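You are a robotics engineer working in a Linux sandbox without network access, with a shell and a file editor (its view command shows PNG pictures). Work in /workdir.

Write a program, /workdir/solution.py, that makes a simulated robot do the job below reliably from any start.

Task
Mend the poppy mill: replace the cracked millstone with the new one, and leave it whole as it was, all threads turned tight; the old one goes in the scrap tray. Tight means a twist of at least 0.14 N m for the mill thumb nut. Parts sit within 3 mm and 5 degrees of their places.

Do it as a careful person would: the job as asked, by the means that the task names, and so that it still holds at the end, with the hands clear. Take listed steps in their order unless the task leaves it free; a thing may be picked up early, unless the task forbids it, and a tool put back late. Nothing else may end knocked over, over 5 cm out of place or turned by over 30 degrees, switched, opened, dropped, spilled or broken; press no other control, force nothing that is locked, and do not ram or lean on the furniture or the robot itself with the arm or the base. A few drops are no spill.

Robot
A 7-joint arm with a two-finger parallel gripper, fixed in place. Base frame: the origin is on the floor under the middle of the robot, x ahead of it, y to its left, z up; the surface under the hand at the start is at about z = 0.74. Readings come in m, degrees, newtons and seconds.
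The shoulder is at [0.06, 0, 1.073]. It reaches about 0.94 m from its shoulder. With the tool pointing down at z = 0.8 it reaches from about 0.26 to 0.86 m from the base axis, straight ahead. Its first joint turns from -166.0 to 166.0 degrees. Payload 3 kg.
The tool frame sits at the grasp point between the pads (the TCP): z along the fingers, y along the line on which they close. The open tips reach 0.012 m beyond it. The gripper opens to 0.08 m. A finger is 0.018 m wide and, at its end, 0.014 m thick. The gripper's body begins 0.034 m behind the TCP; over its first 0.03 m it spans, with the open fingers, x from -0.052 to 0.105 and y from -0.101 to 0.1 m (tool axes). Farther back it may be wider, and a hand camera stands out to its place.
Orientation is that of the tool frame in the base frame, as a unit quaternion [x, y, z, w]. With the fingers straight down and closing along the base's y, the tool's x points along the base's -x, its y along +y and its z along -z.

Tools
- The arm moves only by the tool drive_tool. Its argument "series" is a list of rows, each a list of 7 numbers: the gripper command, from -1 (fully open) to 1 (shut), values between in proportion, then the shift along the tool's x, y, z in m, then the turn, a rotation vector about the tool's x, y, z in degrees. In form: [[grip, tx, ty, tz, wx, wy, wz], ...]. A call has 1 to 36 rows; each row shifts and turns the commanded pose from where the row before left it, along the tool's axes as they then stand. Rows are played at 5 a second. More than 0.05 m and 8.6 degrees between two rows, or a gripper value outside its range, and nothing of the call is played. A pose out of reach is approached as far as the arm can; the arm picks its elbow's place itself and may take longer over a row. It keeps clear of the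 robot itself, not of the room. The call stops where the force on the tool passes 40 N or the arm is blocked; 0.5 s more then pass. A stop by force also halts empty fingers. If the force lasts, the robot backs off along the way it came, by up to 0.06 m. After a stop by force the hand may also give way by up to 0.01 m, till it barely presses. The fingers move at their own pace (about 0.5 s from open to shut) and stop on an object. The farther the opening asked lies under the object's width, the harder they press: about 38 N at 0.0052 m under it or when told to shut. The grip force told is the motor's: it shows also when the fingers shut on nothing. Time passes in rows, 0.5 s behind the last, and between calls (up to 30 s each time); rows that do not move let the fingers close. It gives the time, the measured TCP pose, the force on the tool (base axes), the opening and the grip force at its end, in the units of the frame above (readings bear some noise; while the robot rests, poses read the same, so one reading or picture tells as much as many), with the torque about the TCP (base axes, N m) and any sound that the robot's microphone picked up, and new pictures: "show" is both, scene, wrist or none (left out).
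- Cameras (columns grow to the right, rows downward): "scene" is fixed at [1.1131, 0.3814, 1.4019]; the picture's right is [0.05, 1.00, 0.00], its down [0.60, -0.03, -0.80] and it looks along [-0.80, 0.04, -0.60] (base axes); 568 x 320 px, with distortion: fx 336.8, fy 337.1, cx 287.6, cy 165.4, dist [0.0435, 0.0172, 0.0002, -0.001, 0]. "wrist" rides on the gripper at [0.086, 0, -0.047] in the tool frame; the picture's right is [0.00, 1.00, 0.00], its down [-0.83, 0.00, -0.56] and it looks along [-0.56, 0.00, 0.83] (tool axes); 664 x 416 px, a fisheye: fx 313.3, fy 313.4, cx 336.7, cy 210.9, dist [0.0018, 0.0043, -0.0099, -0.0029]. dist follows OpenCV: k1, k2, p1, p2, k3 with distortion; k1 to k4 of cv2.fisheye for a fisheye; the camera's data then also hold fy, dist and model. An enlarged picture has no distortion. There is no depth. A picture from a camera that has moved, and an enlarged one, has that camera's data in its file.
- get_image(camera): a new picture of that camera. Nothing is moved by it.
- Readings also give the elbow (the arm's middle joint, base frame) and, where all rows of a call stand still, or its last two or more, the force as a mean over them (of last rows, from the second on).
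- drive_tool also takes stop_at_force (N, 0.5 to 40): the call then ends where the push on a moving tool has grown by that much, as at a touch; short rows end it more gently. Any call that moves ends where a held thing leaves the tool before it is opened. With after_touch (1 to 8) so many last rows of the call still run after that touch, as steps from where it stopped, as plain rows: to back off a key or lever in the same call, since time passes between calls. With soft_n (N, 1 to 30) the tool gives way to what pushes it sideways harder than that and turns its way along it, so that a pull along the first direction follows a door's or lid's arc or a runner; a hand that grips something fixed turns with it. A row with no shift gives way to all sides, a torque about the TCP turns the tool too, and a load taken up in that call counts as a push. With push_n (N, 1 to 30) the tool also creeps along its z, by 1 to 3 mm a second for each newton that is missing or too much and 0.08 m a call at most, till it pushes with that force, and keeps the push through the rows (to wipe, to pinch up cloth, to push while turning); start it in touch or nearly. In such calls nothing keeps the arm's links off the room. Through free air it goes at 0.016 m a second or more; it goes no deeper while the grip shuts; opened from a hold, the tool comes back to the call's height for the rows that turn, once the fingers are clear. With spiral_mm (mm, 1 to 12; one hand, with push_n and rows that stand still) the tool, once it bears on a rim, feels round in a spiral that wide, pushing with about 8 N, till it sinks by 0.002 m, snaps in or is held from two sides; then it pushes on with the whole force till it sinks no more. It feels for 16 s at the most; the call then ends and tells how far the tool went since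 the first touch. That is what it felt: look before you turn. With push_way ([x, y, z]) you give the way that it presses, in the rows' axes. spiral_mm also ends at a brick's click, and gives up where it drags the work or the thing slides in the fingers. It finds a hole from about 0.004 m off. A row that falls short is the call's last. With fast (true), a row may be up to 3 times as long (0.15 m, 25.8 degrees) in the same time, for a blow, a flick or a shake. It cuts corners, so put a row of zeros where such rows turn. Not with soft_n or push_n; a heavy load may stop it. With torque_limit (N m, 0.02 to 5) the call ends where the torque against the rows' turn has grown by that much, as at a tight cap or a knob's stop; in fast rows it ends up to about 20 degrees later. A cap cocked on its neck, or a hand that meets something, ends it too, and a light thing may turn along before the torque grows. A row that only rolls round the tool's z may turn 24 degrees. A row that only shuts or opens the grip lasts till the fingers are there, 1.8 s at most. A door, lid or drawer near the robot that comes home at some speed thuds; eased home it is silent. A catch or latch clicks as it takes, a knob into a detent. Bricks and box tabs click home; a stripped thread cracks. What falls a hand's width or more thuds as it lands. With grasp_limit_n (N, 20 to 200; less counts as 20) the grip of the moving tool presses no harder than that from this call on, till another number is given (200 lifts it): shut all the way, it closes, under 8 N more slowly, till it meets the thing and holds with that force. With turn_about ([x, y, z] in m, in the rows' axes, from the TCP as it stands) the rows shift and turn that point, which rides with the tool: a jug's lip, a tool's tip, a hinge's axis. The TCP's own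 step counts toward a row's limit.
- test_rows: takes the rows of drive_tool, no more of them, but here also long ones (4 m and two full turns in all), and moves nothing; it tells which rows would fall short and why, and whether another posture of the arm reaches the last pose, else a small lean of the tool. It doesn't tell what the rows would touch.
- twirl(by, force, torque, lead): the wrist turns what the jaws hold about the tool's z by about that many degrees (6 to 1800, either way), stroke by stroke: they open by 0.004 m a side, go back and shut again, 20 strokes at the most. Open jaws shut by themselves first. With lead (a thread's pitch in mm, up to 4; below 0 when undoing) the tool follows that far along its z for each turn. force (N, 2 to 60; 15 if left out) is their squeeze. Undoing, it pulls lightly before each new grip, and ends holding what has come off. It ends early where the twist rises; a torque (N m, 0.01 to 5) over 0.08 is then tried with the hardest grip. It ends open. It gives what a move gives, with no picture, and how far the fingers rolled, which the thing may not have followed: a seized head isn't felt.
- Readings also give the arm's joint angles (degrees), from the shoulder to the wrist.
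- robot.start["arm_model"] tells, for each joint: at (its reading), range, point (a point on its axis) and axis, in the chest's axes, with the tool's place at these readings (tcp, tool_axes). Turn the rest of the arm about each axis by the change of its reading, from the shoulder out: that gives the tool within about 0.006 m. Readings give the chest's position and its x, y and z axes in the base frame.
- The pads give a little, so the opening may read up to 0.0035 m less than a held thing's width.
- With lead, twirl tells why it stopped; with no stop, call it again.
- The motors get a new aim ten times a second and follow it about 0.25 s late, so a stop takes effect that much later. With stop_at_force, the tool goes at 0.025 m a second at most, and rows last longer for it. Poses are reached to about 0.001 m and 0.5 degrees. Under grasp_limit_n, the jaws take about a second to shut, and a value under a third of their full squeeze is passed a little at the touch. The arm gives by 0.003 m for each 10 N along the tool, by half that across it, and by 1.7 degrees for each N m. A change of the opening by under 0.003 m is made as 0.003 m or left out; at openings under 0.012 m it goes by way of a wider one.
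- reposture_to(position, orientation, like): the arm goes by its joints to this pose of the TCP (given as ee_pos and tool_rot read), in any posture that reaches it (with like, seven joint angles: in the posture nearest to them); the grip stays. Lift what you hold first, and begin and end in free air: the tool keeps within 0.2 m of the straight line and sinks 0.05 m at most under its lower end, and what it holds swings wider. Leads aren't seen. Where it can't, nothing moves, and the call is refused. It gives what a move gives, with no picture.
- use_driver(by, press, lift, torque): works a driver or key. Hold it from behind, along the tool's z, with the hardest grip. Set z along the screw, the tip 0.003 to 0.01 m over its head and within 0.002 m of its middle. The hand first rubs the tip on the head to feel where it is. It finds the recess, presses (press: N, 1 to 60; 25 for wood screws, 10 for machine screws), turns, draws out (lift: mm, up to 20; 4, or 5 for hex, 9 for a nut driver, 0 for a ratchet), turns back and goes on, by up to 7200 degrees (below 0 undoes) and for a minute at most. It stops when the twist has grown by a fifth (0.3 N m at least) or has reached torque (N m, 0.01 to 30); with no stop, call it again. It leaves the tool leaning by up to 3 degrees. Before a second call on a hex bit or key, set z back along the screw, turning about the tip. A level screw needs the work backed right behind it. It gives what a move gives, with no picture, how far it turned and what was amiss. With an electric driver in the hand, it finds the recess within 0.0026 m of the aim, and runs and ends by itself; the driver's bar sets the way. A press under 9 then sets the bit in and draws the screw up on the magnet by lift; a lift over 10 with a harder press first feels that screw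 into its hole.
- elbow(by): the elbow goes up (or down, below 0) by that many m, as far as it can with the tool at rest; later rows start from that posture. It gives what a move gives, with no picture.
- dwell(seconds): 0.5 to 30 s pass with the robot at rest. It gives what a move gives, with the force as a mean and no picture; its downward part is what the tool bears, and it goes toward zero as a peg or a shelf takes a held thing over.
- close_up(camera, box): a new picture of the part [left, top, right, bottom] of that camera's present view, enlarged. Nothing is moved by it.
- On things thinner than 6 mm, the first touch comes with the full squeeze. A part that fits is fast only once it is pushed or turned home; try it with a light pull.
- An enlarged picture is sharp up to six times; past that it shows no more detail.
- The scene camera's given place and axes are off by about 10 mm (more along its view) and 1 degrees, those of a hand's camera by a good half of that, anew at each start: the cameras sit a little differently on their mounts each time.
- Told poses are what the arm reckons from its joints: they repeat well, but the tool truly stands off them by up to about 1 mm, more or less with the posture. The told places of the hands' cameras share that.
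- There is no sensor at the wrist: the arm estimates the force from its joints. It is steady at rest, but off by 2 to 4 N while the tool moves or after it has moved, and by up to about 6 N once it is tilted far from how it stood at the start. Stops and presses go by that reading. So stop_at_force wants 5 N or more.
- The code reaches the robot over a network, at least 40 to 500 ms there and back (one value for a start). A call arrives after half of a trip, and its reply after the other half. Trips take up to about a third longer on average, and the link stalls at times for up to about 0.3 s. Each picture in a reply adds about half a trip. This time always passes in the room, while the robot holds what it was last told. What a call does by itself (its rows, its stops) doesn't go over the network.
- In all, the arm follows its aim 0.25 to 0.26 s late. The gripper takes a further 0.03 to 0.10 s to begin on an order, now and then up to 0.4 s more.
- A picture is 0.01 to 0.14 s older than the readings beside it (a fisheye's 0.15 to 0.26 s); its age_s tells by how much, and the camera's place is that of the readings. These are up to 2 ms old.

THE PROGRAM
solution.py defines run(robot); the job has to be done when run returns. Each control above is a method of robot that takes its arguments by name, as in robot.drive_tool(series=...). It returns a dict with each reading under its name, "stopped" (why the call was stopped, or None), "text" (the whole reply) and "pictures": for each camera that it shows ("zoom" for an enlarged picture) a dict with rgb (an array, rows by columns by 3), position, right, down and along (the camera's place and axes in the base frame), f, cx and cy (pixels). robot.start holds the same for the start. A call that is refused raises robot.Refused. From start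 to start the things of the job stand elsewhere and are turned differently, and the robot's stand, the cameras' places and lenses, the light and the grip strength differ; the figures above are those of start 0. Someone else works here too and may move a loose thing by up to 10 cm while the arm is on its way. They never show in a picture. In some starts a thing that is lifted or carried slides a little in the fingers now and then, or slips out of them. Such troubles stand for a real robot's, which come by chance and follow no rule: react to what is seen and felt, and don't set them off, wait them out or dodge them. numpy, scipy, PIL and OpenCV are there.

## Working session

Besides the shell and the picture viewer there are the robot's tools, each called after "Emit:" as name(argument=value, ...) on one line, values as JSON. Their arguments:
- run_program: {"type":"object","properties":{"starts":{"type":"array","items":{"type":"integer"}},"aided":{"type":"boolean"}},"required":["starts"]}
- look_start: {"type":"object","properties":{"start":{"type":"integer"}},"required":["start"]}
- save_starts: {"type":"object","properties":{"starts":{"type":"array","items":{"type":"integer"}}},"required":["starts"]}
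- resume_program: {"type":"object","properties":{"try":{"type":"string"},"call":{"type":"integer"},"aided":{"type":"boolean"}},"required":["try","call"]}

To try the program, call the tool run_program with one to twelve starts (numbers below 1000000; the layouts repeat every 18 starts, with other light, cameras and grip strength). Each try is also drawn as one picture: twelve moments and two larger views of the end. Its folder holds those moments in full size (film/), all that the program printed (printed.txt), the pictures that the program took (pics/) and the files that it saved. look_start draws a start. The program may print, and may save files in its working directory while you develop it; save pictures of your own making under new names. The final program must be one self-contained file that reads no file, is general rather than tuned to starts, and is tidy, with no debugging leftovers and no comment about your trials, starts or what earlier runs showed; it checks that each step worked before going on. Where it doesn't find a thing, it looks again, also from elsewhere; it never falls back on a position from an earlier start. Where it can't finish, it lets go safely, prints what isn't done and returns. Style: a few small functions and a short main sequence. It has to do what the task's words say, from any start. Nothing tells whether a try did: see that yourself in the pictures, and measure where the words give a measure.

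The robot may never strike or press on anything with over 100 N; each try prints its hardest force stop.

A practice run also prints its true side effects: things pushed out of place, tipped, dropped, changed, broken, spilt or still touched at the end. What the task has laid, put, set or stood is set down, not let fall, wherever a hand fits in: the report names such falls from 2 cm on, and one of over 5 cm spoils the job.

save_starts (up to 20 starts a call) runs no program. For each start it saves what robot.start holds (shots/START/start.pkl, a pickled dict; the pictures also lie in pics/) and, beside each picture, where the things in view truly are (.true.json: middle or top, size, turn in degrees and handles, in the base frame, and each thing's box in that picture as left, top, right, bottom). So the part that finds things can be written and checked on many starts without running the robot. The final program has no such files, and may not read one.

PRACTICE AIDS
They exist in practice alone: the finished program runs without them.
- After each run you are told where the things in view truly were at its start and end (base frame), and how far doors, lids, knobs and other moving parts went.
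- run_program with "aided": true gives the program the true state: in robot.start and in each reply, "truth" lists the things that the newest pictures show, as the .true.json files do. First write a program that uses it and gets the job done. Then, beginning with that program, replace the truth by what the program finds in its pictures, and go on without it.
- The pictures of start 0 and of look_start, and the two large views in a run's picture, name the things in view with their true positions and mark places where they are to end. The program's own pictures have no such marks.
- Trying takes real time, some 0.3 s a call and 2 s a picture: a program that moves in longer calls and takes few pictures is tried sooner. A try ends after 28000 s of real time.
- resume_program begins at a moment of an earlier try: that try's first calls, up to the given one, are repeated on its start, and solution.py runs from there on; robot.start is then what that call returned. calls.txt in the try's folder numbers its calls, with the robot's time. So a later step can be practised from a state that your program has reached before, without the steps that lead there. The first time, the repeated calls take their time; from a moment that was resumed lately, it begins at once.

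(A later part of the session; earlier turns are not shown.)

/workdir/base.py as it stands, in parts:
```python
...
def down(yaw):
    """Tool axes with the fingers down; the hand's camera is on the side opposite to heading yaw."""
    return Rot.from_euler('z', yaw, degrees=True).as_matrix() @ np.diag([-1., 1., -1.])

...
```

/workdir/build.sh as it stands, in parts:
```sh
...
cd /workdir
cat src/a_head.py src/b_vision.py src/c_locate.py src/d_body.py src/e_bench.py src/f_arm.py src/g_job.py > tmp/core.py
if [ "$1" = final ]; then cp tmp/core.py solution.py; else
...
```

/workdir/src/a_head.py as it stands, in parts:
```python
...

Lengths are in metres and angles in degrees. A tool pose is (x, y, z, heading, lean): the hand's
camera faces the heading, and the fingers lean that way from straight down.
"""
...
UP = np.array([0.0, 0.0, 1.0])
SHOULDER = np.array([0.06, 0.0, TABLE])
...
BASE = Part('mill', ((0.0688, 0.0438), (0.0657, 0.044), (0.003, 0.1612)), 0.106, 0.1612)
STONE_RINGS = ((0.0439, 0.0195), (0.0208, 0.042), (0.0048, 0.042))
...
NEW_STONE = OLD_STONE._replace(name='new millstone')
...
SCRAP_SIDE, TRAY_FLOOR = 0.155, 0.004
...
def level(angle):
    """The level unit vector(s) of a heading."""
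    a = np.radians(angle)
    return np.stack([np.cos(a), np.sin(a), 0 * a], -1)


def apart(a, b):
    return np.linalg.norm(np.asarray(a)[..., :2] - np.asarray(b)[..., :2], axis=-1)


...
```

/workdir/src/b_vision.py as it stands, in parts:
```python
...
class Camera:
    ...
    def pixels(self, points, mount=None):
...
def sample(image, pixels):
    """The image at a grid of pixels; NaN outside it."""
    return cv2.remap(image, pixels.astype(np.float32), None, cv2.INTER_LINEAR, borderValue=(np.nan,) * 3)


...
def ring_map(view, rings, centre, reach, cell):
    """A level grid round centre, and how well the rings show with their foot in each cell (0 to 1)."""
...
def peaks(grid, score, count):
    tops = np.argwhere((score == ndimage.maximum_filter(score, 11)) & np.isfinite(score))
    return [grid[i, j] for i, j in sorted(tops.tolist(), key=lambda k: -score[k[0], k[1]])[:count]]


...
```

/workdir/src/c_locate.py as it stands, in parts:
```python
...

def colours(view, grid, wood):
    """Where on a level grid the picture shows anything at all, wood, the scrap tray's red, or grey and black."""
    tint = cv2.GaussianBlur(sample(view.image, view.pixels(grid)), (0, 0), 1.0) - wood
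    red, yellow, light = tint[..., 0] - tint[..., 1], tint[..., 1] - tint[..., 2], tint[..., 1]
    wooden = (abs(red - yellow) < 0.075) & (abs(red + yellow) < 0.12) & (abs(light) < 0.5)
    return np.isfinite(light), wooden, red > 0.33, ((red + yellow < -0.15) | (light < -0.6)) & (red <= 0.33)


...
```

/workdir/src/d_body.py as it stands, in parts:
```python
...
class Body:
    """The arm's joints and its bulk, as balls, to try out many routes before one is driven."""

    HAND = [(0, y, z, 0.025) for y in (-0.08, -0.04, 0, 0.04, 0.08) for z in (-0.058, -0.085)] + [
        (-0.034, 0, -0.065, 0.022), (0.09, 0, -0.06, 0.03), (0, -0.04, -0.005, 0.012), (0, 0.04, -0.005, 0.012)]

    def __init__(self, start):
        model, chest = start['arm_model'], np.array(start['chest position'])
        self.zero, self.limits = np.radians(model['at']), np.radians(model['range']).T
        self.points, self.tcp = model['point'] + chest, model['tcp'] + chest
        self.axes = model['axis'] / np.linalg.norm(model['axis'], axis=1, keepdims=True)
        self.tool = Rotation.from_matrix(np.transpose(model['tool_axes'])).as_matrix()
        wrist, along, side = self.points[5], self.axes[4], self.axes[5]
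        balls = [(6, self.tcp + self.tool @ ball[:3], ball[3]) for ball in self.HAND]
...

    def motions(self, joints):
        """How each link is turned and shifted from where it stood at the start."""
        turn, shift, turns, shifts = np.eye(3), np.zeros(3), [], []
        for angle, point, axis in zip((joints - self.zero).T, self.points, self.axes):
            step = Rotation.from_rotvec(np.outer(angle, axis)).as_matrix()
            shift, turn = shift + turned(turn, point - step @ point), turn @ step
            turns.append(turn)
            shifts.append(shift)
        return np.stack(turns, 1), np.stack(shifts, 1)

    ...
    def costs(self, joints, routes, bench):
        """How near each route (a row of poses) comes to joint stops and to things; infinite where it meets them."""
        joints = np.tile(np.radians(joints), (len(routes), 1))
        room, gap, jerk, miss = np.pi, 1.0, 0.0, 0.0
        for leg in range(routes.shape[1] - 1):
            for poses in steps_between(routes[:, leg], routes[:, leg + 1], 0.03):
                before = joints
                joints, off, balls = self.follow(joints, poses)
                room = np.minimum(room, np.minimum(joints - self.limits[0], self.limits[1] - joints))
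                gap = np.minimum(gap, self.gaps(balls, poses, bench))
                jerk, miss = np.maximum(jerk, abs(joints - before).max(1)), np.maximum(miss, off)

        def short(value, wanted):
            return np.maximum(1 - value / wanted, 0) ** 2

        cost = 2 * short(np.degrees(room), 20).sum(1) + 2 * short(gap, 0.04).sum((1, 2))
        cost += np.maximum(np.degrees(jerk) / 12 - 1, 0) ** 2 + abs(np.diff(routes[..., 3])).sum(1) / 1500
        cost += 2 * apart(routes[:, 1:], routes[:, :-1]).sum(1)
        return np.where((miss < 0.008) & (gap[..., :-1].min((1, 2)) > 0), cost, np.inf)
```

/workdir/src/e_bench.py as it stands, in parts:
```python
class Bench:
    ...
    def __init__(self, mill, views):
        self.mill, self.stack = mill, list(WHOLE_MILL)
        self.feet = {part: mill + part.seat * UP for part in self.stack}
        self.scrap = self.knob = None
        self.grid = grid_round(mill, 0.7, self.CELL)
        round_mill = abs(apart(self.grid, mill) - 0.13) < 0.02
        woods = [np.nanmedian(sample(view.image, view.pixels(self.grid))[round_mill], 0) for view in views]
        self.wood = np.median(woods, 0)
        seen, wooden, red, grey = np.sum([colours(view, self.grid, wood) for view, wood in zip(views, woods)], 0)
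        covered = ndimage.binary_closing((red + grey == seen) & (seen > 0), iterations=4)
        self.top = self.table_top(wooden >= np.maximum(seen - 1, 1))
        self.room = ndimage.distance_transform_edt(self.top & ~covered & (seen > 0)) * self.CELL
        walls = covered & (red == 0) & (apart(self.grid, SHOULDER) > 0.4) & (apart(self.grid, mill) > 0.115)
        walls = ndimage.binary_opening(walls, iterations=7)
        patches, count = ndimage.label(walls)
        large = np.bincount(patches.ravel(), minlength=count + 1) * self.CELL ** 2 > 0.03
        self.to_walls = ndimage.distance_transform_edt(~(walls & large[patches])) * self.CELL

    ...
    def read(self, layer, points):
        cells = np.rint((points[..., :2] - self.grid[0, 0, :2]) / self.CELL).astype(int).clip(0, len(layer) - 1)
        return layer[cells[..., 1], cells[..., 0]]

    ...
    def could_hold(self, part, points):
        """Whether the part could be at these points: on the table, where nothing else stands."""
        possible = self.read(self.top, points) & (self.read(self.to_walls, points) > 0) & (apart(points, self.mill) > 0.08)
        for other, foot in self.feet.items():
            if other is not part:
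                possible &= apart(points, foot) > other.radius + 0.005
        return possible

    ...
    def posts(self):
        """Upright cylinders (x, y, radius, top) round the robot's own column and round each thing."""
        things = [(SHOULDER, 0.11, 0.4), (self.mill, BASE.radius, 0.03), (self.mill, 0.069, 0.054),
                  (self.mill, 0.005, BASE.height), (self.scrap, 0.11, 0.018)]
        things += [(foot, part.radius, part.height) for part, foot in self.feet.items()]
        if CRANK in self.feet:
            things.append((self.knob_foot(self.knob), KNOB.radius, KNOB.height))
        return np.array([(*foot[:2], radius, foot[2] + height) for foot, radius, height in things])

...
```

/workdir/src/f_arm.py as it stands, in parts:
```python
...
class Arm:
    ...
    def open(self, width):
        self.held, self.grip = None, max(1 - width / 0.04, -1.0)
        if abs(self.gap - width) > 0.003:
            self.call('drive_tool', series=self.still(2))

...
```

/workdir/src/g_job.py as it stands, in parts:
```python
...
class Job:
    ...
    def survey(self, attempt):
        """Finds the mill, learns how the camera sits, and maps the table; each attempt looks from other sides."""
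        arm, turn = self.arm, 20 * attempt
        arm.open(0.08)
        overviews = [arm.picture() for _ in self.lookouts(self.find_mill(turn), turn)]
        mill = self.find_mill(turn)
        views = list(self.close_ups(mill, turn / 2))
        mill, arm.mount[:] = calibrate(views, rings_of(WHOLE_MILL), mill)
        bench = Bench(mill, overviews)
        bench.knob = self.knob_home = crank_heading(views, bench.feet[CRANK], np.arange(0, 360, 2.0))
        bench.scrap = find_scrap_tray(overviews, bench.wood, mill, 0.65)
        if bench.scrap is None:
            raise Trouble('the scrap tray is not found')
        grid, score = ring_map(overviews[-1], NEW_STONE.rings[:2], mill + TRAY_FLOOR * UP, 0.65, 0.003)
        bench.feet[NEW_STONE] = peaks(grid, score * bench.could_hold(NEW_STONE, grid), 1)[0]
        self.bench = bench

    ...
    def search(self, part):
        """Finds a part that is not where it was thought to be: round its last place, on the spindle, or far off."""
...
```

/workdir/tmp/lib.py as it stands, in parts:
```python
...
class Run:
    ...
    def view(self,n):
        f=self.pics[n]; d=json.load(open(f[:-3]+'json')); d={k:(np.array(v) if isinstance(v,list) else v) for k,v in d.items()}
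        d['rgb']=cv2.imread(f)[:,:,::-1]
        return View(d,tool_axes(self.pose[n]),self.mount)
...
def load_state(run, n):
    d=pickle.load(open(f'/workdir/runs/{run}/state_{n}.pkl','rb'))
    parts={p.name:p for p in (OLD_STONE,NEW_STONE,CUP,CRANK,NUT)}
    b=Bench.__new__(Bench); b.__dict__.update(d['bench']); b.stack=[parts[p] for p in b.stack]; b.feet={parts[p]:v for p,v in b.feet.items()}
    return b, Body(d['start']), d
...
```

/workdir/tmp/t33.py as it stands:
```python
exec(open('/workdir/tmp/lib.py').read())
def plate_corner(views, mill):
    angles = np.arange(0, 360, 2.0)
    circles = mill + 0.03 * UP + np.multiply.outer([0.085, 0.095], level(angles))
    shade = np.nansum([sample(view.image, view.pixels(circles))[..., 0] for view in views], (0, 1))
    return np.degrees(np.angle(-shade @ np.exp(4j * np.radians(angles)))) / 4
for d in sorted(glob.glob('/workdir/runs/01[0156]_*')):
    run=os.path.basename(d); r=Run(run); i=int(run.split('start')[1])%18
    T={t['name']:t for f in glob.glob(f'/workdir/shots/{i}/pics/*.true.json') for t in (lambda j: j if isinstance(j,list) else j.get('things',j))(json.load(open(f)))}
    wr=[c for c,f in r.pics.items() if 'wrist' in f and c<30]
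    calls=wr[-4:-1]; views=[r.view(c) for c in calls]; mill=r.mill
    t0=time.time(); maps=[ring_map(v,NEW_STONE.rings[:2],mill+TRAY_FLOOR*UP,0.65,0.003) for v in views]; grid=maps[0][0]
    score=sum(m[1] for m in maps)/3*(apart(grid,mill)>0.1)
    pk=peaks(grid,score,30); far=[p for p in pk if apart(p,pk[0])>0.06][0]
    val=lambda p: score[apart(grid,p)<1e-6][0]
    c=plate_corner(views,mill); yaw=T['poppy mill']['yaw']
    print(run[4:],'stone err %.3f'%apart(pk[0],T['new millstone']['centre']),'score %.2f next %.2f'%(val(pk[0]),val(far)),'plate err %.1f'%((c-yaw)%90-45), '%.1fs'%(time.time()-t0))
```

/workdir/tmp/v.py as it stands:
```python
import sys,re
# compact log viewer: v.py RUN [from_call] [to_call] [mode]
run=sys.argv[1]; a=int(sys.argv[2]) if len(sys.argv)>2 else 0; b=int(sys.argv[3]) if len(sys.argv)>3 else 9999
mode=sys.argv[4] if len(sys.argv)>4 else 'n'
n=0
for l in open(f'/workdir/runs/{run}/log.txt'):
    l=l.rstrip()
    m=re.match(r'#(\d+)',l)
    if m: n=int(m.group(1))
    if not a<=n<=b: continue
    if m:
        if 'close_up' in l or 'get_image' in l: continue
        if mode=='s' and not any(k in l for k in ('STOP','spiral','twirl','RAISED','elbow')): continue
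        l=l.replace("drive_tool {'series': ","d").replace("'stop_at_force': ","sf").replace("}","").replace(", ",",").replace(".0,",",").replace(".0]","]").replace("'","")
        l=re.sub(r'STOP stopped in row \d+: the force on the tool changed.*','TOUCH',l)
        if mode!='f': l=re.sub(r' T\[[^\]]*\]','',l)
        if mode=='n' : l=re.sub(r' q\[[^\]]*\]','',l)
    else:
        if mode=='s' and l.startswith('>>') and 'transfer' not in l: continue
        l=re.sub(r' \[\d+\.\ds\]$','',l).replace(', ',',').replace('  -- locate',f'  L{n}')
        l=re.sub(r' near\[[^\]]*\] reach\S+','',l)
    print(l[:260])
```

```bash
cd /workdir && grep -ho "STOP .*" runs/01*/log.txt | sed 's/[0-9.]\+/N/g' | sort | uniq -c | sort -rn | cut -c1-220; python tmp/v.py 016_start23 27 60 f | cut -c1-330 | grep -v "^  L" | head -60
```

```text
    175 STOP stopped in row N: the force on the tool changed by as much as was asked; the commanded pose now lies on the row's line, as far along as the tool got
     84 STOP the twist at the wrist rose to the torque asked for
     24 STOP it has come off its thread and is still held
      8 STOP stopped in row N: it sank and bears again, or is held from two sides; the commanded pose is now the measured one
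      7 STOP stopped in row N: the held thing left the tool; the commanded pose is now the measured one
      3 STOP the jaws are shut, and hold nothing
      3 STOP it turns too hard, or the strokes slip, at about N N m
      2 STOP the grip shut on nothing
  -- calibrate [0.4315,0.5129,0.7397] mount [0.0036,-0.0008,-0.0122,-0.008,0.0109,0.0021]
  -- crank_heading 7.94013025886071
  -- find_scrap_tray [0.6595,0.2089,0.744]
>> transfer 0 thumb nut table
>> pick thumb nut table
>> rest
#28 t42.2 d8 p[0.4117,0.4861,1.0201] h-15.9 l0.3 gap0.08 G0.1 F[-0.8,0,0.4] T[-0.18,-0.14,-0.32] q[40,12,14,111,-4,57,-107]
#29 t43.1 elbow {by: 0.2 p[0.4117,0.4861,1.02] h-15.9 l0.3 gap0.08 G0.0 F[-0.9,0.3,0.3] T[-0.2,-0.14,-0.32] q[40,12,14,111,-4,57,-107]
>> hover_over thumb nut table
#30 t45.0 d2 p[0.4117,0.4861,1.02] h-15.9 l0.3 gap0.051 G0.1 F[-0.9,0.1,0.5] T[-0.19,-0.15,-0.32] q[40,12,14,111,-4,57,-107]
#31 t50.6 d25 p[0.4315,0.5128,0.9696] h163.8 l0.1 gap0.051 G0.2 F[-1.4,0.3,1.2] T[-0.13,-0.27,0] q[62,21,-8,106,4,54,68]
#32 t51.8 d3 p[0.4314,0.5129,0.9357] h164.4 l0.2 gap0.051 G0.0 F[0.8,1.5,0] T[-0.4,0.11,-0.05] q[61,24,-8,107,4,50,67]
#35 t55.4 d12,sf10 p[0.4314,0.5131,0.8992] h163.8 l-0.4 gap0.051 G0.1 F[0.1,2.5,0.1] T[-0.34,-0.12,-0.06] q[61,27,-7,108,4,45,68]
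#36 t56.6 d2 p[0.4313,0.513,0.8992] h163.8 l-0.4 gap0.0295 G29.5 F[-0.1,2.1,0] T[-0.32,-0.14,-0.08] q[61,27,-7,108,4,45,68]
>> unscrew
#37 t128.3 twirl {by: -900,force: 20,lead: -1.25 p[0.4312,0.513,0.9032] h-16.8 l-0.2 gap0.0455 G0.2 F[-2.4,0.5,-0.1] T[-0.34,-0.27,-0.14] q[23,31,34,108,-22,48,-95]
   TEXT mean force: [-2.27,0.59,-0.23] | finger_force: 0.2 | fingers rolled: -900.0 | strokes: 7
#38 t129.4 elbow {by: 0.2 p[0.4312,0.5131,0.9034] h-16.8 l-0.2 gap0.0455 G0.1 F[-1.8,0.5,-0.7] T[-0.33,-0.11,-0.06] q[31,28,24,108,-15,46,-99]
#39 t193.0 twirl {by: -900,force: 20,lead: -1.25 p[0.4311,0.513,0.907] h93.6 l-0.1 gap0.0455 G0.1 F[0.6,1.4,-0.7] T[-0.28,0,-0.22] q[8,40,53,106,-38,55,-196]
   TEXT mean force: [0.68,1.29,-0.66] | finger_force: 0.1 | fingers rolled: -830.0 | strokes: 6
#40 t194.3 elbow {by: 0.2 p[0.431,0.5131,0.907] h93.5 l0.0 gap0.0455 G0.0 F[0.9,1.4,0.7] T[-0.29,-0.14,-0.06] q[24,31,33,107,-21,49,-206]
#41 t263.8 twirl {by: -900,force: 20,lead: -1.25 p[0.4311,0.5131,0.9101] h-21.4 l-0.6 gap0.0455 G0.1 F[-2.3,0.4,-0.4] T[-0.19,-0.31,-0.14] q[27,29,30,107,-18,49,-93]
   TEXT mean force: [-2.48,0.36,-0.49] | finger_force: 0.1 | fingers rolled: -665.0 | strokes: 6
#42 t264.9 elbow {by: 0.2 p[0.4309,0.5131,0.9101] h-21.4 l-0.6 gap0.0455 G0.0 F[-2.6,0.4,-1.2] T[-0.13,-0.42,-0.16] q[38,27,17,107,-10,48,-98]
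#43 t336.4 twirl {by: -900,force: 20,lead: -1.25 p[0.4311,0.5125,0.9155] h98.1 l-0.8 gap0.0462 G0.0 F[-0.1,-0.4,-0.5] T[-0.09,-0.11,-0.16] q[9,38,52,105,-36,56,-202]
   TEXT mean force: [-0.01,-0.44,-0.45] | finger_force: 0.0 | fingers rolled: -841.0 | strokes: 7
#44 t337.5 elbow {by: 0.2 p[0.4313,0.5126,0.9155] h98.1 l-0.6 gap0.0462 G0.1 F[-0.6,-0.1,-0.3] T[-0.1,-0.27,-0.04] q[17,32,41,106,-26,52,-208]
#45 t418.2 twirl {by: -900,force: 20,lead: -1.25 p[0.4307,0.5134,0.9175] h-41.8 l-0.1 gap0.0455 G0.0 F[-1.5,-0.7,1.6] T[-0.07,-0.34,-0.11] q[28,28,28,107,-17,50,-73]
   TEXT mean force: [-1.46,-0.7,1.49] | finger_force: 0.0 | fingers rolled: -625.0 | strokes: 7
#46 t419.3 elbow {by: 0.2 p[0.4304,0.5137,0.9175] h-41.8 l-0.2 gap0.0455 G0.1 F[-1.3,-0.6,0.2] T[0.01,-0.32,-0.21] q[40,26,15,107,-8,49,-78]
#47 t465.4 twirl {by: -900,force: 20,lead: -1.25 p[0.4325,0.5112,0.9208] h122.4 l0.1 gap0.0 G22.9 F[-1.1,1.1,-1.1] T[-0.21,-0.21,-0.08] q[-8,80,90,102,-79,88,-209] STOP the grip shut on nothing
   TEXT finger_force: 22.9 | fingers rolled: -381.0 | strokes: 6 | stopped: the grip shut on nothing
#48 t466.2 elbow {by: 0.2 p[0.4323,0.5113,0.9208] h122.4 l0.1 gap0.0 G23.2 F[-1.4,1.2,-1] T[-0.21,-0.25,-0.08] q[-8,80,90,102,-79,88,-209]
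  !! TROUBLE ('the thumb nut does not come off',)
>> transfer 1 thumb nut table
>> free_hand
#49 t467.4 d2 p[0.4323,0.5113,0.9208] h122.4 l0.1 gap0.022 G0.0 F[-1.2,1.2,-1.1] T[-0.22,-0.22,-0.08] q[-8,80,90,102,-79,88,-209]
#50 t471.0 d15,sf15 p[0.4328,0.5112,0.9704] h122.5 l0.1 gap0.022 G0.1 F[-1.9,0.6,0.1] T[-0.34,-0.42,-0.22] q[-8,84,98,100,-83,97,-209]
>> search thumb nut
>> rest [0.432,0.511,0.74] 25
#51 t476.6 d25 p[0.4132,0.4849,1.02] h-57.7 l25.2 gap0.022 G0.0 F[0.1,1,0.7] T[-0.36,-0.04,-0.08] q[1,60,89,96,-72,108,-28]
#52 t478.8 elbow {by: 0.2 p[0.4129,0.485,1.0201] h-57.7 l25.1 gap0.022 G0.1 F[0.8,0.2,2.5] T[-0.08,0.05,0.03] q[35,21,29,100,-32,78,-47]
>> pick thumb nut table
>> rest
#55 t481.2 d6 p[0.4119,0.4859,1.0197] h-57.5 l0.0 gap0.022 G0.1 F[-0.6,-0.3,-0.2] T[-0.07,-0.11,-0.22] q[23,14,33,111,-9,58,-62]
#56 t482.1 elbow {by: 0.2 p[0.4119,0.4859,1.0197] h-57.5 l0.0 gap0.022 G0.0 F[-0.5,-0.5,-0.1] T[-0.05,-0.11,-0.22] q[23,14,33,111,-9,58,-62]
>> hover_over thumb nut table
  !! TROUBLE ('the arm has no free way there',)
>> transfer 2 thumb nut table
>> free_hand
#57 t483.4 d2 p[0.4119,0.4859,1.0197] h-57.5 l0.0 gap0.044 G0.1 F[-0.4,-0.5,-0.1] T[-0.05,-0.1,-0.22] q[23,14,33,111,-9,58,-62]
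#58 t484.5 d3,sf15 p[0.4119,0.4859,1.0197] h-57.5 l0.0 gap0.044 G0.1 F[-0.5,-0.4,-0.2] T[-0.06,-0.1,-0.22] q[23,14,33,111,-9,58,-62]
>> search thumb nut
>> rest [0.705,0.758,0.745] 25
#59 t486.3 d6 p[0.4493,0.457,1.0209] h-57.6 l25.0 gap0.044 G0.1 F[-0.5,-0.5,1.4] T[-0.21,0.15,-0.04] q[32,20,28,102,-32,76,-51]
#60 t487.2 elbow {by: 0.2 p[0.4492,0.4571,1.021] h-57.5 l25.0 gap0.044 G0.0 F[-0.5,-0.5,1] T[-0.22,0.13,-0.03] q[32,19,28,102,-32,76,-51]
```

```bash
cd /workdir && for s in 17 18 19 20 21 22; do echo == $s; python tmp/v.py 016_start$s 27 56 f | grep -A1 -E "twirl" | grep -v '^--' | sed 's/ F\[.*\] q/ q/' | cut -c1-210 | head -14; done
```

```text
== 17
#37 t128.1 twirl {by: -900,force: 20,lead: -1.25 p[0.3401,0.5217,0.9028] h11.5 l0.3 gap0.0448 G0.0 q[28,25,35,117,-21,45,-115]
   TEXT mean force: [-0.03,0.12,0.61] | finger_force: 0.0 | fingers rolled: -900.0 | strokes: 7
#39 t201.3 twirl {by: -900,force: 20,lead: -1.25 p[0.3396,0.5216,0.9058] h11.9 l0.7 gap0.0448 G0.1 q[24,26,40,117,-24,45,-114]
   TEXT mean force: [0.66,1.15,1.34] | finger_force: 0.1 | fingers rolled: -900.0 | strokes: 7
#41 t234.2 twirl {by: -900,force: 20,lead: -1.25 p[0.3392,0.521,0.9119] h102.7 l-0.4 gap0.0288 G18.9 q[11,31,54,116,-35,49,-198] STOP it has come off its thread and is still held
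   TEXT finger_force: 18.9 | fingers rolled: -450.0 | strokes: 4 | stopped: it has come off its thread and is still held
== 18
#42 t141.8 twirl {by: -900,force: 20,lead: -1.25 p[0.2582,0.4577,0.9043] h-3.8 l0.4 gap0.0446 G0.0 q[16,11,49,138,-15,36,-99]
   TEXT mean force: [-0.93,-0.91,-0.28] | finger_force: 0.0 | fingers rolled: -900.0 | strokes: 7
#44 t206.1 twirl {by: -900,force: 20,lead: -1.25 p[0.2594,0.4576,0.9096] h117.1 l0.5 gap0.0446 G0.0 q[-6,21,71,136,-31,40,-209]
   TEXT mean force: [-2.87,0.32,1.43] | finger_force: 0.0 | fingers rolled: -840.0 | strokes: 6
#46 t280.4 twirl {by: -900,force: 20,lead: -1.25 p[0.2593,0.4576,0.9141] h118.2 l0.7 gap0.0446 G0.1 q[-12,30,78,135,-41,46,-203]
   TEXT mean force: [-1.29,0.2,-0.45] | finger_force: 0.1 | fingers rolled: -900.0 | strokes: 6
#48 t349.2 twirl {by: -900,force: 20,lead: -1.25 p[0.2588,0.4581,0.9222] h118.2 l1.0 gap0.0292 G17.1 q[-15,35,82,134,-46,50,-200] STOP it has come off its thread and is still held
   TEXT finger_force: 17.1 | fingers rolled: -721.0 | strokes: 7 | stopped: it has come off its thread and is still held
== 19
#42 t145.3 twirl {by: -900,force: 20,lead: -1.25 p[0.3635,0.5045,0.9024] h8.7 l-0.8 gap0.0458 G0.0 q[22,25,38,117,-22,45,-115]
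   TEXT mean force: [-0.99,-0.07,1.65] | finger_force: 0.0 | fingers rolled: -900.0 | strokes: 7
#44 t208.4 twirl {by: -900,force: 20,lead: -1.25 p[0.3629,0.504,0.9056] h98.3 l-0.6 gap0.0449 G0.1 q[6,33,56,116,-36,50,-196]
   TEXT mean force: [-0.3,0.5,-0.11] | finger_force: 0.1 | fingers rolled: -810.0 | strokes: 6
#46 t280.0 twirl {by: -900,force: 20,lead: -1.25 p[0.363,0.504,0.9083] h-67.3 l0.3 gap0.0444 G0.0 q[35,21,24,118,-12,44,-46] STOP it turns too hard,or the strokes slip,at about 0.50 N m
   TEXT mean force: [0.39,0.32,1.84] | finger_force: 0.0 | fingers rolled: -594.0 | strokes: 7 | stopped: it turns too hard,or the strokes slip,at about 0.50 N m
#48 t354.5 twirl {by: -900,force: 20,lead: -1.25 p[0.3628,0.5035,0.9147] h101.4 l-0.0 gap0.0455 G0.0 q[4,34,59,117,-38,51,-198]
   TEXT mean force: [-0.37,1.42,0.39] | finger_force: 0.0 | fingers rolled: -891.0 | strokes: 7
#50 t422.0 twirl {by: -900,force: 20,lead: -1.25 p[0.3629,0.5036,0.9183] h101.1 l-0.1 gap0.0444 G0.1 q[8,30,54,117,-32,49,-201]
   TEXT mean force: [-0.1,-1.25,1.08] | finger_force: 0.1 | fingers rolled: -721.0 | strokes: 6
#52 t456.5 twirl {by: -900,force: 20,lead: -1.25 p[0.3631,0.5049,0.9176] h46.7 l0.5 gap0.0444 G0.0 q[18,24,42,118,-24,46,-152] STOP it turns too hard,or the strokes slip,at about 0.46 N m
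   TEXT mean force: [-1.01,0.53,-0.79] | finger_force: 0.0 | fingers rolled: -126.0 | strokes: 3 | stopped: it turns too hard,or the strokes slip,at about 0.46 N m
== 20
#43 t142.1 twirl {by: -900,force: 20,lead: -1.25 p[0.2819,0.5092,0.9039] h35.3 l-0.6 gap0.0455 G0.0 q[16,24,51,124,-26,44,-131]
   TEXT mean force: [0.78,-0.95,0.07] | finger_force: 0.0 | fingers rolled: -900.0 | strokes: 7
#45 t206.0 twirl {by: -900,force: 20,lead: -1.25 p[0.2819,0.5089,0.9073] h116.1 l0.1 gap0.0455 G0.1 q[6,30,62,124,-37,47,-204]
   TEXT mean force: [0.5,-0.76,1.87] | finger_force: 0.1 | fingers rolled: -800.0 | strokes: 5
#47 t252.9 twirl {by: -900,force: 20,lead: -1.25 p[0.2818,0.5091,0.9131] h116.2 l0.3 gap0.0294 G20.1 q[2,34,67,123,-41,50,-202] STOP it has come off its thread and is still held
   TEXT finger_force: 20.1 | fingers rolled: -540.0 | strokes: 4 | stopped: it has come off its thread and is still held
== 21
#37 t141.4 twirl {by: -900,force: 20,lead: -1.25 p[0.6011,0.2001,0.9054] h-10.1 l-0.1 gap0.0458 G0.0 q[-13,22,34,120,-18,44,-137]
   TEXT mean force: [-0.47,-1.72,-0.19] | finger_force: 0.0 | fingers rolled: -900.0 | strokes: 7
#39 t215.4 twirl {by: -900,force: 20,lead: -1.25 p[0.6018,0.2,0.9082] h-9.6 l-0.3 gap0.0449 G0.1 q[-7,20,28,120,-15,44,-140]
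   TEXT mean force: [-0.77,-0.52,0.0] | finger_force: 0.1 | fingers rolled: -900.0 | strokes: 6
#41 t305.1 twirl {by: -900,force: 20,lead: -1.25 p[0.6018,0.1998,0.9117] h-177.9 l0.2 gap0.0447 G0.0 q[14,18,6,121,-4,43,21]
   TEXT mean force: [1.4,0.03,0.14] | finger_force: 0.0 | fingers rolled: -732.0 | strokes: 9
#42 t376.8 twirl {by: -900,force: 20,lead: -1.25 p[0.6013,0.2,0.9155] h0.7 l-0.0 gap0.0444 G0.0 q[-11,20,32,120,-16,44,-149]
   TEXT mean force: [-0.24,0.81,-0.4] | finger_force: 0.0 | fingers rolled: -900.0 | strokes: 7
#44 t445.5 twirl {by: -900,force: 20,lead: -1.25 p[0.601,0.1991,0.9186] h61.3 l-0.0 gap0.0444 G0.0 q[-17,21,38,121,-19,44,-208]
   TEXT mean force: [-0.73,0.22,-0.33] | finger_force: 0.0 | fingers rolled: -781.0 | strokes: 6
#46 t504.9 twirl {by: -900,force: 20,lead: -1.25 p[0.6007,0.2045,0.9235] h93.7 l-0.7 gap0.0284 G32.2 q[-50,80,92,115,-82,88,-209] STOP it has come off its thread and is still held
   TEXT finger_force: 32.2 | fingers rolled: -267.0 | strokes: 7 | stopped: it has come off its thread and is still held
== 22
#41 t136.2 twirl {by: -900,force: 20,lead: -1.25 p[0.6275,0.1895,0.9019] h-52.2 l-0.1 gap0.0456 G0.0 q[-14,26,34,115,-20,45,-96]
   TEXT mean force: [0.54,1.01,-0.42] | finger_force: 0.0 | fingers rolled: -900.0 | strokes: 7
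#43 t201.5 twirl {by: -900,force: 20,lead: -1.25 p[0.6274,0.1902,0.9052] h58.5 l-0.3 gap0.0452 G0.2 q[-22,28,43,116,-27,46,-202]
   TEXT mean force: [1.1,1.55,0.04] | finger_force: 0.2 | fingers rolled: -830.0 | strokes: 6
#45 t247.2 twirl {by: -900,force: 20,lead: -1.25 p[0.6272,0.1897,0.9121] h58.9 l-0.1 gap0.0289 G17.9 q[-21,26,41,116,-25,46,-204] STOP it has come off its thread and is still held
   TEXT finger_force: 17.9 | fingers rolled: -540.0 | strokes: 4 | stopped: it has come off its thread and is still held
```

```bash
cd /workdir && for s in 17 18 19 20 21 22 25 26; do echo == $s; grep -A1 -E "twirl \{'by': [0-9]" runs/016_start$s/log.txt | grep -v '^--' | paste - - | sed -E "s/.*'by': ([0-9]+).*'torque': ([0-9.]+)\} p\[([^]]*)\].* q\[([^]]*)\](.*)fingers rolled: ([-0-9.]+).*/\1 \2 [\3] q[\4] rolled \6 \5/; s/\.0,/,/g; s/TEXT.*//; s/STOP the twist.*/STOP/" ; done | cut -c1-150
```

```text
== 17
900 0.16 [0.3393, 0.5216, 0.9051] q[46, 21, 16, 118, -11, 42, 30.0] rolled 900.0  	   
900 0.16 [0.3391, 0.5213, 0.9025] q[44, 21, 19, 118, -13, 42, 33.0] rolled 900.0  	   
900 0.16 [0.3395, 0.5214, 0.9013] q[33, 24, 30, 117, -20, 44, -30.0] rolled 331.0  STOP
20 0.25 [0.3395, 0.5213, 0.9014] q[34, 23, 29, 117, -18, 44, -23.0] rolled 2.0  STOP
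20 0.25 [0.3395, 0.5217, 0.9014] q[34, 23, 29, 117, -17, 44, -21.0] rolled 2.0  STOP
900 0.16 [0.3394, 0.5221, 0.9018] q[51, 21, 11, 117, -7, 43, -29.0] rolled 0.0  STOP
900 0.16 [0.3394, 0.5215, 0.9001] q[41, 22, 22, 118, -12, 42, -99.0] rolled 1.0  STOP
20 0.25 [0.3395, 0.5215, 0.9] q[42, 22, 20, 118, -11, 42, -86.0] rolled 1.0  STOP
20 0.25 [0.3391, 0.5217, 0.9] q[42, 22, 20, 118, -11, 42, -86.0] rolled 0.0  STOP
900 0.16 [0.3393, 0.5216, 0.8999] q[42, 22, 21, 118, -11, 42, -86.0] rolled 0.0  STOP
== 18
900 0.16 [0.259, 0.4577, 0.9021] q[44, 8, 23, 137, -6, 36, 84.0] rolled 900.0  	   
900 0.16 [0.2591, 0.4576, 0.8983] q[43, 9, 23, 137, -6, 35, 84.0] rolled 900.0  	   
900 0.16 [0.2593, 0.4578, 0.8971] q[35, 10, 30, 137, -8, 35, 14.0] rolled 323.0  STOP
20 0.25 [0.2594, 0.4578, 0.897] q[36, 10, 30, 137, -8, 35, 22.0] rolled 2.0  STOP
20 0.25 [0.2596, 0.458, 0.8971] q[36, 10, 29, 137, -8, 35, 23.0] rolled 1.0  STOP
900 0.16 [0.2596, 0.458, 0.8971] q[36, 10, 29, 137, -8, 35, 23.0] rolled 0.0  STOP
900 0.16 [0.259, 0.4574, 0.8992] q[37, 9, 29, 138, -8, 35, -96.0] rolled 1.0  STOP
20 0.25 [0.259, 0.4574, 0.8992] q[36, 9, 30, 138, -8, 35, -95.0] rolled 1.0  STOP
20 0.25 [0.259, 0.4574, 0.8992] q[36, 9, 30, 138, -8, 35, -93.0] rolled 1.0  STOP
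900 0.16 [0.259, 0.4574, 0.8992] q[36, 9, 30, 138, -8, 35, -93.0] rolled 0.0  STOP
== 19
900 0.16 [0.3617, 0.5044, 0.9041] q[37, 21, 22, 119, -13, 42, 40.0] rolled 900.0  	   
900 0.16 [0.3618, 0.5048, 0.9019] q[41, 21, 19, 119, -12, 42, 41.0] rolled 900.0  	   
900 0.16 [0.362, 0.5045, 0.9013] q[33, 22, 27, 118, -17, 43, -13.0] rolled 346.0  STOP
20 0.25 [0.3621, 0.5049, 0.9012] q[34, 22, 26, 118, -15, 43, -5.0] rolled 1.0  STOP
20 0.25 [0.3621, 0.5047, 0.9012] q[34, 22, 26, 118, -14, 43, -3.0] rolled 1.0  STOP
900 0.16 [0.3621, 0.5047, 0.9011] q[34, 22, 26, 118, -14, 43, -3.0] rolled 0.0  STOP
900 0.16 [0.3618, 0.5048, 0.8996] q[27, 24, 33, 118, -19, 43, -61.0] rolled 13.0  STOP
20 0.25 [0.3622, 0.5043, 0.8996] q[27, 24, 33, 118, -19, 43, -60.0] rolled 1.0  STOP
20 0.25 [0.3623, 0.5042, 0.8996] q[28, 24, 32, 118, -19, 43, -58.0] rolled 1.0  STOP
900 0.16 [0.3623, 0.5042, 0.8997] q[43, 21, 16, 119, -9, 42, -65.0] rolled 0.0  STOP
== 20
900 0.16 [0.282, 0.5091, 0.9044] q[52, 16, 14, 125, -6, 40, 80.0] rolled 900.0  	   
900 0.16 [0.2812, 0.509, 0.9006] q[50, 16, 17, 125, -6, 40, 80.0] rolled 900.0  	   
900 0.16 [0.2823, 0.5091, 0.8997] q[39, 18, 27, 125, -11, 41, 12.0] rolled 333.0  STOP
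20 0.25 [0.2818, 0.5091, 0.8997] q[40, 18, 26, 125, -11, 41, 18.0] rolled 1.0  STOP
20 0.25 [0.282, 0.5093, 0.8997] q[41, 18, 26, 125, -11, 41, 20.0] rolled 1.0  STOP
900 0.16 [0.282, 0.5094, 0.8997] q[41, 18, 26, 125, -11, 41, 21.0] rolled 0.0  STOP
900 0.16 [0.2817, 0.5092, 0.8995] q[26, 20, 40, 125, -20, 41, -96.0] rolled 1.0  STOP
20 0.25 [0.2816, 0.5092, 0.8994] q[27, 20, 40, 125, -19, 41, -93.0] rolled 1.0  STOP
20 0.25 [0.2818, 0.5092, 0.8994] q[30, 19, 37, 126, -17, 40, -74.0] rolled 20.0  	   
900 0.16 [0.2814, 0.5094, 0.8994] q[43, 17, 24, 126, -10, 39, -79.0] rolled 0.0  STOP
== 21
900 0.16 [0.601, 0.2, 0.905] q[26, 18, -6, 122, 3, 40, 86.0] rolled 900.0  	   
900 0.16 [0.601, 0.1998, 0.9026] q[25, 18, -4, 122, 2, 40, 87.0] rolled 900.0  	   
900 0.16 [0.6009, 0.1999, 0.9012] q[41, 20, -21, 121, 11, 41, 31.0] rolled 362.0  STOP
20 0.25 [0.6008, 0.2, 0.9012] q[42, 20, -22, 121, 11, 41, 38.0] rolled 2.0  STOP
20 0.25 [0.6009, 0.2, 0.9012] q[42, 20, -22, 121, 11, 41, 41.0] rolled 2.0  STOP
900 0.16 [0.6008, 0.2001, 0.9012] q[41, 20, -21, 121, 10, 41, 41.0] rolled 0.0  STOP
900 0.16 [0.6012, 0.1996, 0.8998] q[25, 18, -5, 121, 2, 40, -103.0] rolled 1.0  STOP
20 0.25 [0.6012, 0.1997, 0.8998] q[25, 18, -4, 121, 2, 40, -103.0] rolled 1.0  STOP
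20 0.25 [0.6012, 0.1997, 0.8998] q[24, 18, -4, 121, 2, 40, -100.0] rolled 1.0  STOP
900 0.16 [0.6013, 0.1995, 0.8998] q[24, 18, -4, 121, 2, 40, -100.0] rolled 1.0  STOP
== 22
900 0.16 [0.6274, 0.1898, 0.9044] q[38, 22, -20, 116, 13, 43, 59.0] rolled 900.0  	   
900 0.16 [0.6275, 0.1892, 0.9007] q[38, 22, -20, 117, 14, 42, 59.0] rolled 900.0  	   
900 0.16 [0.6268, 0.1894, 0.8988] q[29, 22, -11, 117, 9, 42, -5.0] rolled 330.0  STOP
20 0.25 [0.6269, 0.1895, 0.8986] q[31, 22, -13, 117, 8, 41, 5.0] rolled 1.0  STOP
20 0.25 [0.6272, 0.1896, 0.8986] q[31, 22, -13, 117, 7, 41, 7.0] rolled 1.0  STOP
900 0.16 [0.6275, 0.1898, 0.8983] q[31, 22, -12, 117, 7, 41, 7.0] rolled 0.0  STOP
900 0.16 [0.627, 0.1894, 0.8997] q[24, 22, -6, 117, 3, 42, -52.0] rolled 0.0  STOP
20 0.25 [0.627, 0.1893, 0.8996] q[24, 22, -6, 117, 3, 42, -51.0] rolled 1.0  STOP
20 0.25 [0.6271, 0.1895, 0.8995] q[24, 22, -5, 117, 3, 42, -49.0] rolled 2.0  STOP
900 0.16 [0.6271, 0.1896, 0.8994] q[24, 22, -5, 117, 3, 42, -49.0] rolled 0.0  STOP
== 25
900 0.16 [0.6369, 0.268, 0.9055] q[32, 27, -8, 107, 6, 48, 29.0] rolled 900.0  	   
900 0.16 [0.637, 0.2682, 0.9041] q[32, 27, -8, 107, 7, 48, 28.0] rolled 900.0  	   
900 0.16 [0.6368, 0.268, 0.9037] q[22, 27, 3, 107, 1, 47, -38.0] rolled 335.0  STOP
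20 0.25 [0.6368, 0.2683, 0.9034] q[24, 27, 1, 107, 0, 47, -29.0] rolled 2.0  STOP
20 0.25 [0.637, 0.2685, 0.9033] q[24, 27, 1, 107, 0, 46, -25.0] rolled 1.0  STOP
900 0.16 [0.6369, 0.2685, 0.9033] q[24, 27, 1, 107, -0, 46, -25.0] rolled 0.0  STOP
900 0.16 [0.6367, 0.2682, 0.8988] q[13, 28, 13, 108, -8, 46, -104.0] rolled 1.0  STOP
20 0.25 [0.6366, 0.2683, 0.8988] q[13, 28, 12, 108, -8, 46, -84.0] rolled 20.0  	   
20 0.25 [0.6368, 0.2679, 0.8987] q[14, 28, 12, 108, -8, 46, -80.0] rolled 2.0  STOP
900 0.16 [0.6369, 0.2677, 0.8987] q[13, 28, 12, 108, -8, 46, -81.0] rolled 0.0  STOP
== 26
900 0.16 [0.3533, 0.4932, 0.9036] q[49, 18, 10, 122, -5, 41, 51.0] rolled 900.0  	   
900 0.16 [0.3531, 0.4933, 0.9007] q[44, 19, 16, 122, -7, 40, 52.0] rolled 900.0  	   
900 0.16 [0.3532, 0.4932, 0.8991] q[33, 20, 26, 122, -12, 41, -8.0] rolled 337.0  STOP
20 0.25 [0.3532, 0.4934, 0.8989] q[35, 20, 24, 122, -12, 41, 1.0] rolled 2.0  STOP
20 0.25 [0.3532, 0.4934, 0.8989] q[35, 20, 24, 122, -12, 40, 2.0] rolled 0.0  STOP
900 0.16 [0.3532, 0.4933, 0.8988] q[35, 20, 24, 122, -12, 40, 2.0] rolled 0.0  STOP
900 0.16 [0.3535, 0.4926, 0.9002] q[29, 21, 31, 122, -16, 41, -55.0] rolled 1.0  STOP
20 0.25 [0.3533, 0.4929, 0.9003] q[29, 21, 30, 122, -16, 41, -52.0] rolled 2.0  STOP
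20 0.25 [0.3533, 0.4927, 0.9001] q[32, 20, 27, 122, -14, 41, -33.0] rolled 20.0  	   
900 0.16 [0.3532, 0.4923, 0.9001] q[34, 20, 26, 122, -13, 41, -26.0] rolled 2.0  STOP
```

```bash
cd /workdir && cp -r src tmp/src_ctx4 && python - <<'P'
import re
def sub(path, old, new, count=1):
    s=open(path).read()
    assert s.count(old)>=1, (path, old)
    open(path,'w').write(s.replace(old,new,count))

sub('src/a_head.py', """A tool pose is (x, y, z, heading, lean): the hand's
camera faces the heading, and the fingers lean that way from straight down.""",
"""A tool pose is (x, y, z, heading, lean): the hand's
camera stands out toward the heading, and the fingers lean that way from straight down.""")

# ---- locating
sub('src/c_locate.py', "def colours(view, grid, wood):", '''def plate_corner(views, mill):
    """The heading of one corner of the mill's dark, square foot."""
    angles = np.arange(0, 360, 2.0)
    circles = mill + 0.03 * UP + np.multiply.outer([0.085, 0.095], level(angles))
    shade = np.nansum([sample(view.image, view.pixels(circles))[..., 0] for view in views], (0, 1))
    return np.degrees(np.angle(-shade @ np.exp(4j * np.radians(angles)))) / 4


def find_new_stone(views, mill):
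    """The foot of the millstone that is not on the mill."""
    grids, scores = zip(*[ring_map(view, STONE_RINGS[:2], mill + TRAY_FLOOR * UP, 0.65, 0.003) for view in views])
    return peaks(grids[0], sum(scores) * (apart(grids[0], mill) > 0.1), 1)[0]


def colours(view, grid, wood):''')

# ---- bench
sub('src/e_bench.py', """        self.scrap = self.knob = None
""", """        self.feet[NEW_STONE] = find_new_stone(views, mill)
        self.corner, self.scrap, self.knob = plate_corner(views, mill), None, None
""")
sub('src/e_bench.py', """        walls = covered & (red == 0) & (apart(self.grid, SHOULDER) > 0.4) & (apart(self.grid, mill) > 0.115)
        walls = ndimage.binary_opening(walls, iterations=7)
""", """        known = [apart(self.grid, place) < radius
                 for place, radius in ((SHOULDER, 0.4), (mill, 0.115), (self.feet[NEW_STONE], 0.11))]
        walls = ndimage.binary_fill_holes(covered & (red == 0) & ~np.any(known, 0))
        walls = ndimage.binary_opening(walls & ~np.any(known, 0), iterations=7)
""")
sub('src/e_bench.py', """        things = [(SHOULDER, 0.11, 0.4), (self.mill, BASE.radius, 0.03), (self.mill, 0.069, 0.054),
                  (self.mill, 0.005, BASE.height), (self.scrap, 0.11, 0.018)]
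""", """        things = [(SHOULDER, 0.11, 0.4), (self.mill, 0.077, 0.03), (self.mill, 0.069, 0.054),
                  (self.mill, 0.005, BASE.height), (self.scrap, 0.11, 0.018)]
        things += [(self.mill + 0.081 * way, 0.025, 0.03) for way in level(self.corner + np.arange(0, 360, 90))]
""")
sub('src/g_job.py', """        grid, score = ring_map(overviews[-1], NEW_STONE.rings[:2], mill + TRAY_FLOOR * UP, 0.65, 0.003)
        bench.feet[NEW_STONE] = peaks(grid, score * bench.could_hold(NEW_STONE, grid), 1)[0]
""", "")

# ---- body
sub('src/d_body.py', """(0, -0.04, -0.005, 0.012), (0, 0.04, -0.005, 0.012)]
""", """(0, -0.047, -0.003, 0.011), (0, 0.047, -0.003, 0.011)]
""")
sub('src/d_body.py', """    def motions(self, joints):""", '''    def spread(self, opening):
        """Moves the balls of the fingertips, the hand's last two, to this opening."""
        tips = np.array(self.HAND)[-2:, :3] * [1, (opening + 0.014) / 0.094, 1]
        self.centres[len(self.HAND) - 2:len(self.HAND)] = self.tcp + tips @ self.tool.T

    def motions(self, joints):''')
sub('src/d_body.py', "cost = 2 * short(np.degrees(room), 20).sum(1)", "cost = 6 * short(np.degrees(room), 30).sum(1)")
P
grep -n "joint\|np.degrees(job" tmp/t32.py | head; python - <<'P'
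exec(open('/workdir/tmp/lib.py').read())
b,body,d=load_state('016_start24',163)
print(np.degrees(body.limits).round())
P
```

```text
3:print(np.degrees(job.arm.body.limits).round()); print(job.bench.posts().round(3), job.bench.knob)
[[-164.  -99. -164.    6. -164.  -33. -209.]
 [ 164.   99.  164.  174.  164.  179.  119.]]
```

```bash
cd /workdir && python - <<'P'
import re,glob,collections,numpy as np
S=collections.defaultdict(list)
for f in sorted(glob.glob('runs/01[3-6]*/log.txt')):
    stage=''
    for l in open(f):
        if l.startswith('>> '): stage=l.split()[1]
        m=re.search(r'locate n(\d+) r(\S+) near(\[[^\]]*\]) reach(\S+) -> (\[[^\]]*\]) ax(\[[^\]]*\]) share (\S+)',l)
        if m: S[(m.group(2),m.group(1),m.group(4),stage=='see_held')].append(float(m.group(7)))
for k,v in sorted(S.items()): print(k,len(v),np.percentile(v,[0,5,25,50,100]).round(2))
P
```

```text
('0.012', '2', '0.001', False) 29 [0.58 0.59 0.62 0.64 0.79]
('0.012', '4', '0.01', True) 28 [0.69 0.72 0.78 0.8  0.91]
('0.012', '4', '0.012', False) 33 [0.32 0.79 0.81 0.83 0.93]
('0.012', '4', '0.015', False) 1 [0.8 0.8 0.8 0.8 0.8]
('0.0139', '2', '0.001', False) 46 [0.79 0.85 0.88 0.92 0.97]
('0.0139', '2', '0.01', True) 28 [0.82 0.84 0.9  0.95 1.  ]
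('0.0139', '2', '0.012', False) 37 [0.1  0.12 0.88 0.95 1.  ]
('0.0139', '2', '0.015', False) 16 [0.18 0.19 0.21 0.53 0.86]
('0.0268', '4', '0.001', False) 48 [0.09 0.09 0.12 0.98 1.  ]
('0.0268', '5', '0.01', True) 30 [0.87 0.88 0.91 0.94 1.  ]
('0.0268', '5', '0.012', False) 47 [0.04 0.05 0.07 0.99 1.  ]
('0.0268', '5', '0.015', False) 68 [0.07 0.07 0.13 0.16 0.43]
('0.0439', '2', '0.001', False) 55 [0.06 0.08 0.13 0.94 1.  ]
('0.0439', '3', '0.01', True) 31 [0.65 0.66 0.68 0.72 0.8 ]
('0.0439', '3', '0.012', False) 48 [0.08 0.1  0.25 0.86 0.93]
('0.0439', '3', '0.015', False) 68 [0.09 0.1  0.16 0.19 0.41]
('0.0688', '10', '0.012', False) 58 [0.56 0.59 0.62 0.68 0.75]
('0.0688', '3', '0.012', False) 50 [0.71 0.75 0.83 0.96 0.99]
('0.0688', '6', '0.012', False) 50 [0.66 0.72 0.76 0.78 0.85]
('0.0688', '8', '0.012', False) 13 [0.74 0.75 0.77 0.79 0.83]
('0.0688', '8', '0.015', False) 39 [0.13 0.14 0.48 0.83 0.86]
('0.0688', '8', '0.03', False) 85 [0.35 0.71 0.8  0.85 0.9 ]
('0.0688', '9', '0.012', False) 41 [0.66 0.68 0.71 0.75 0.88]
```

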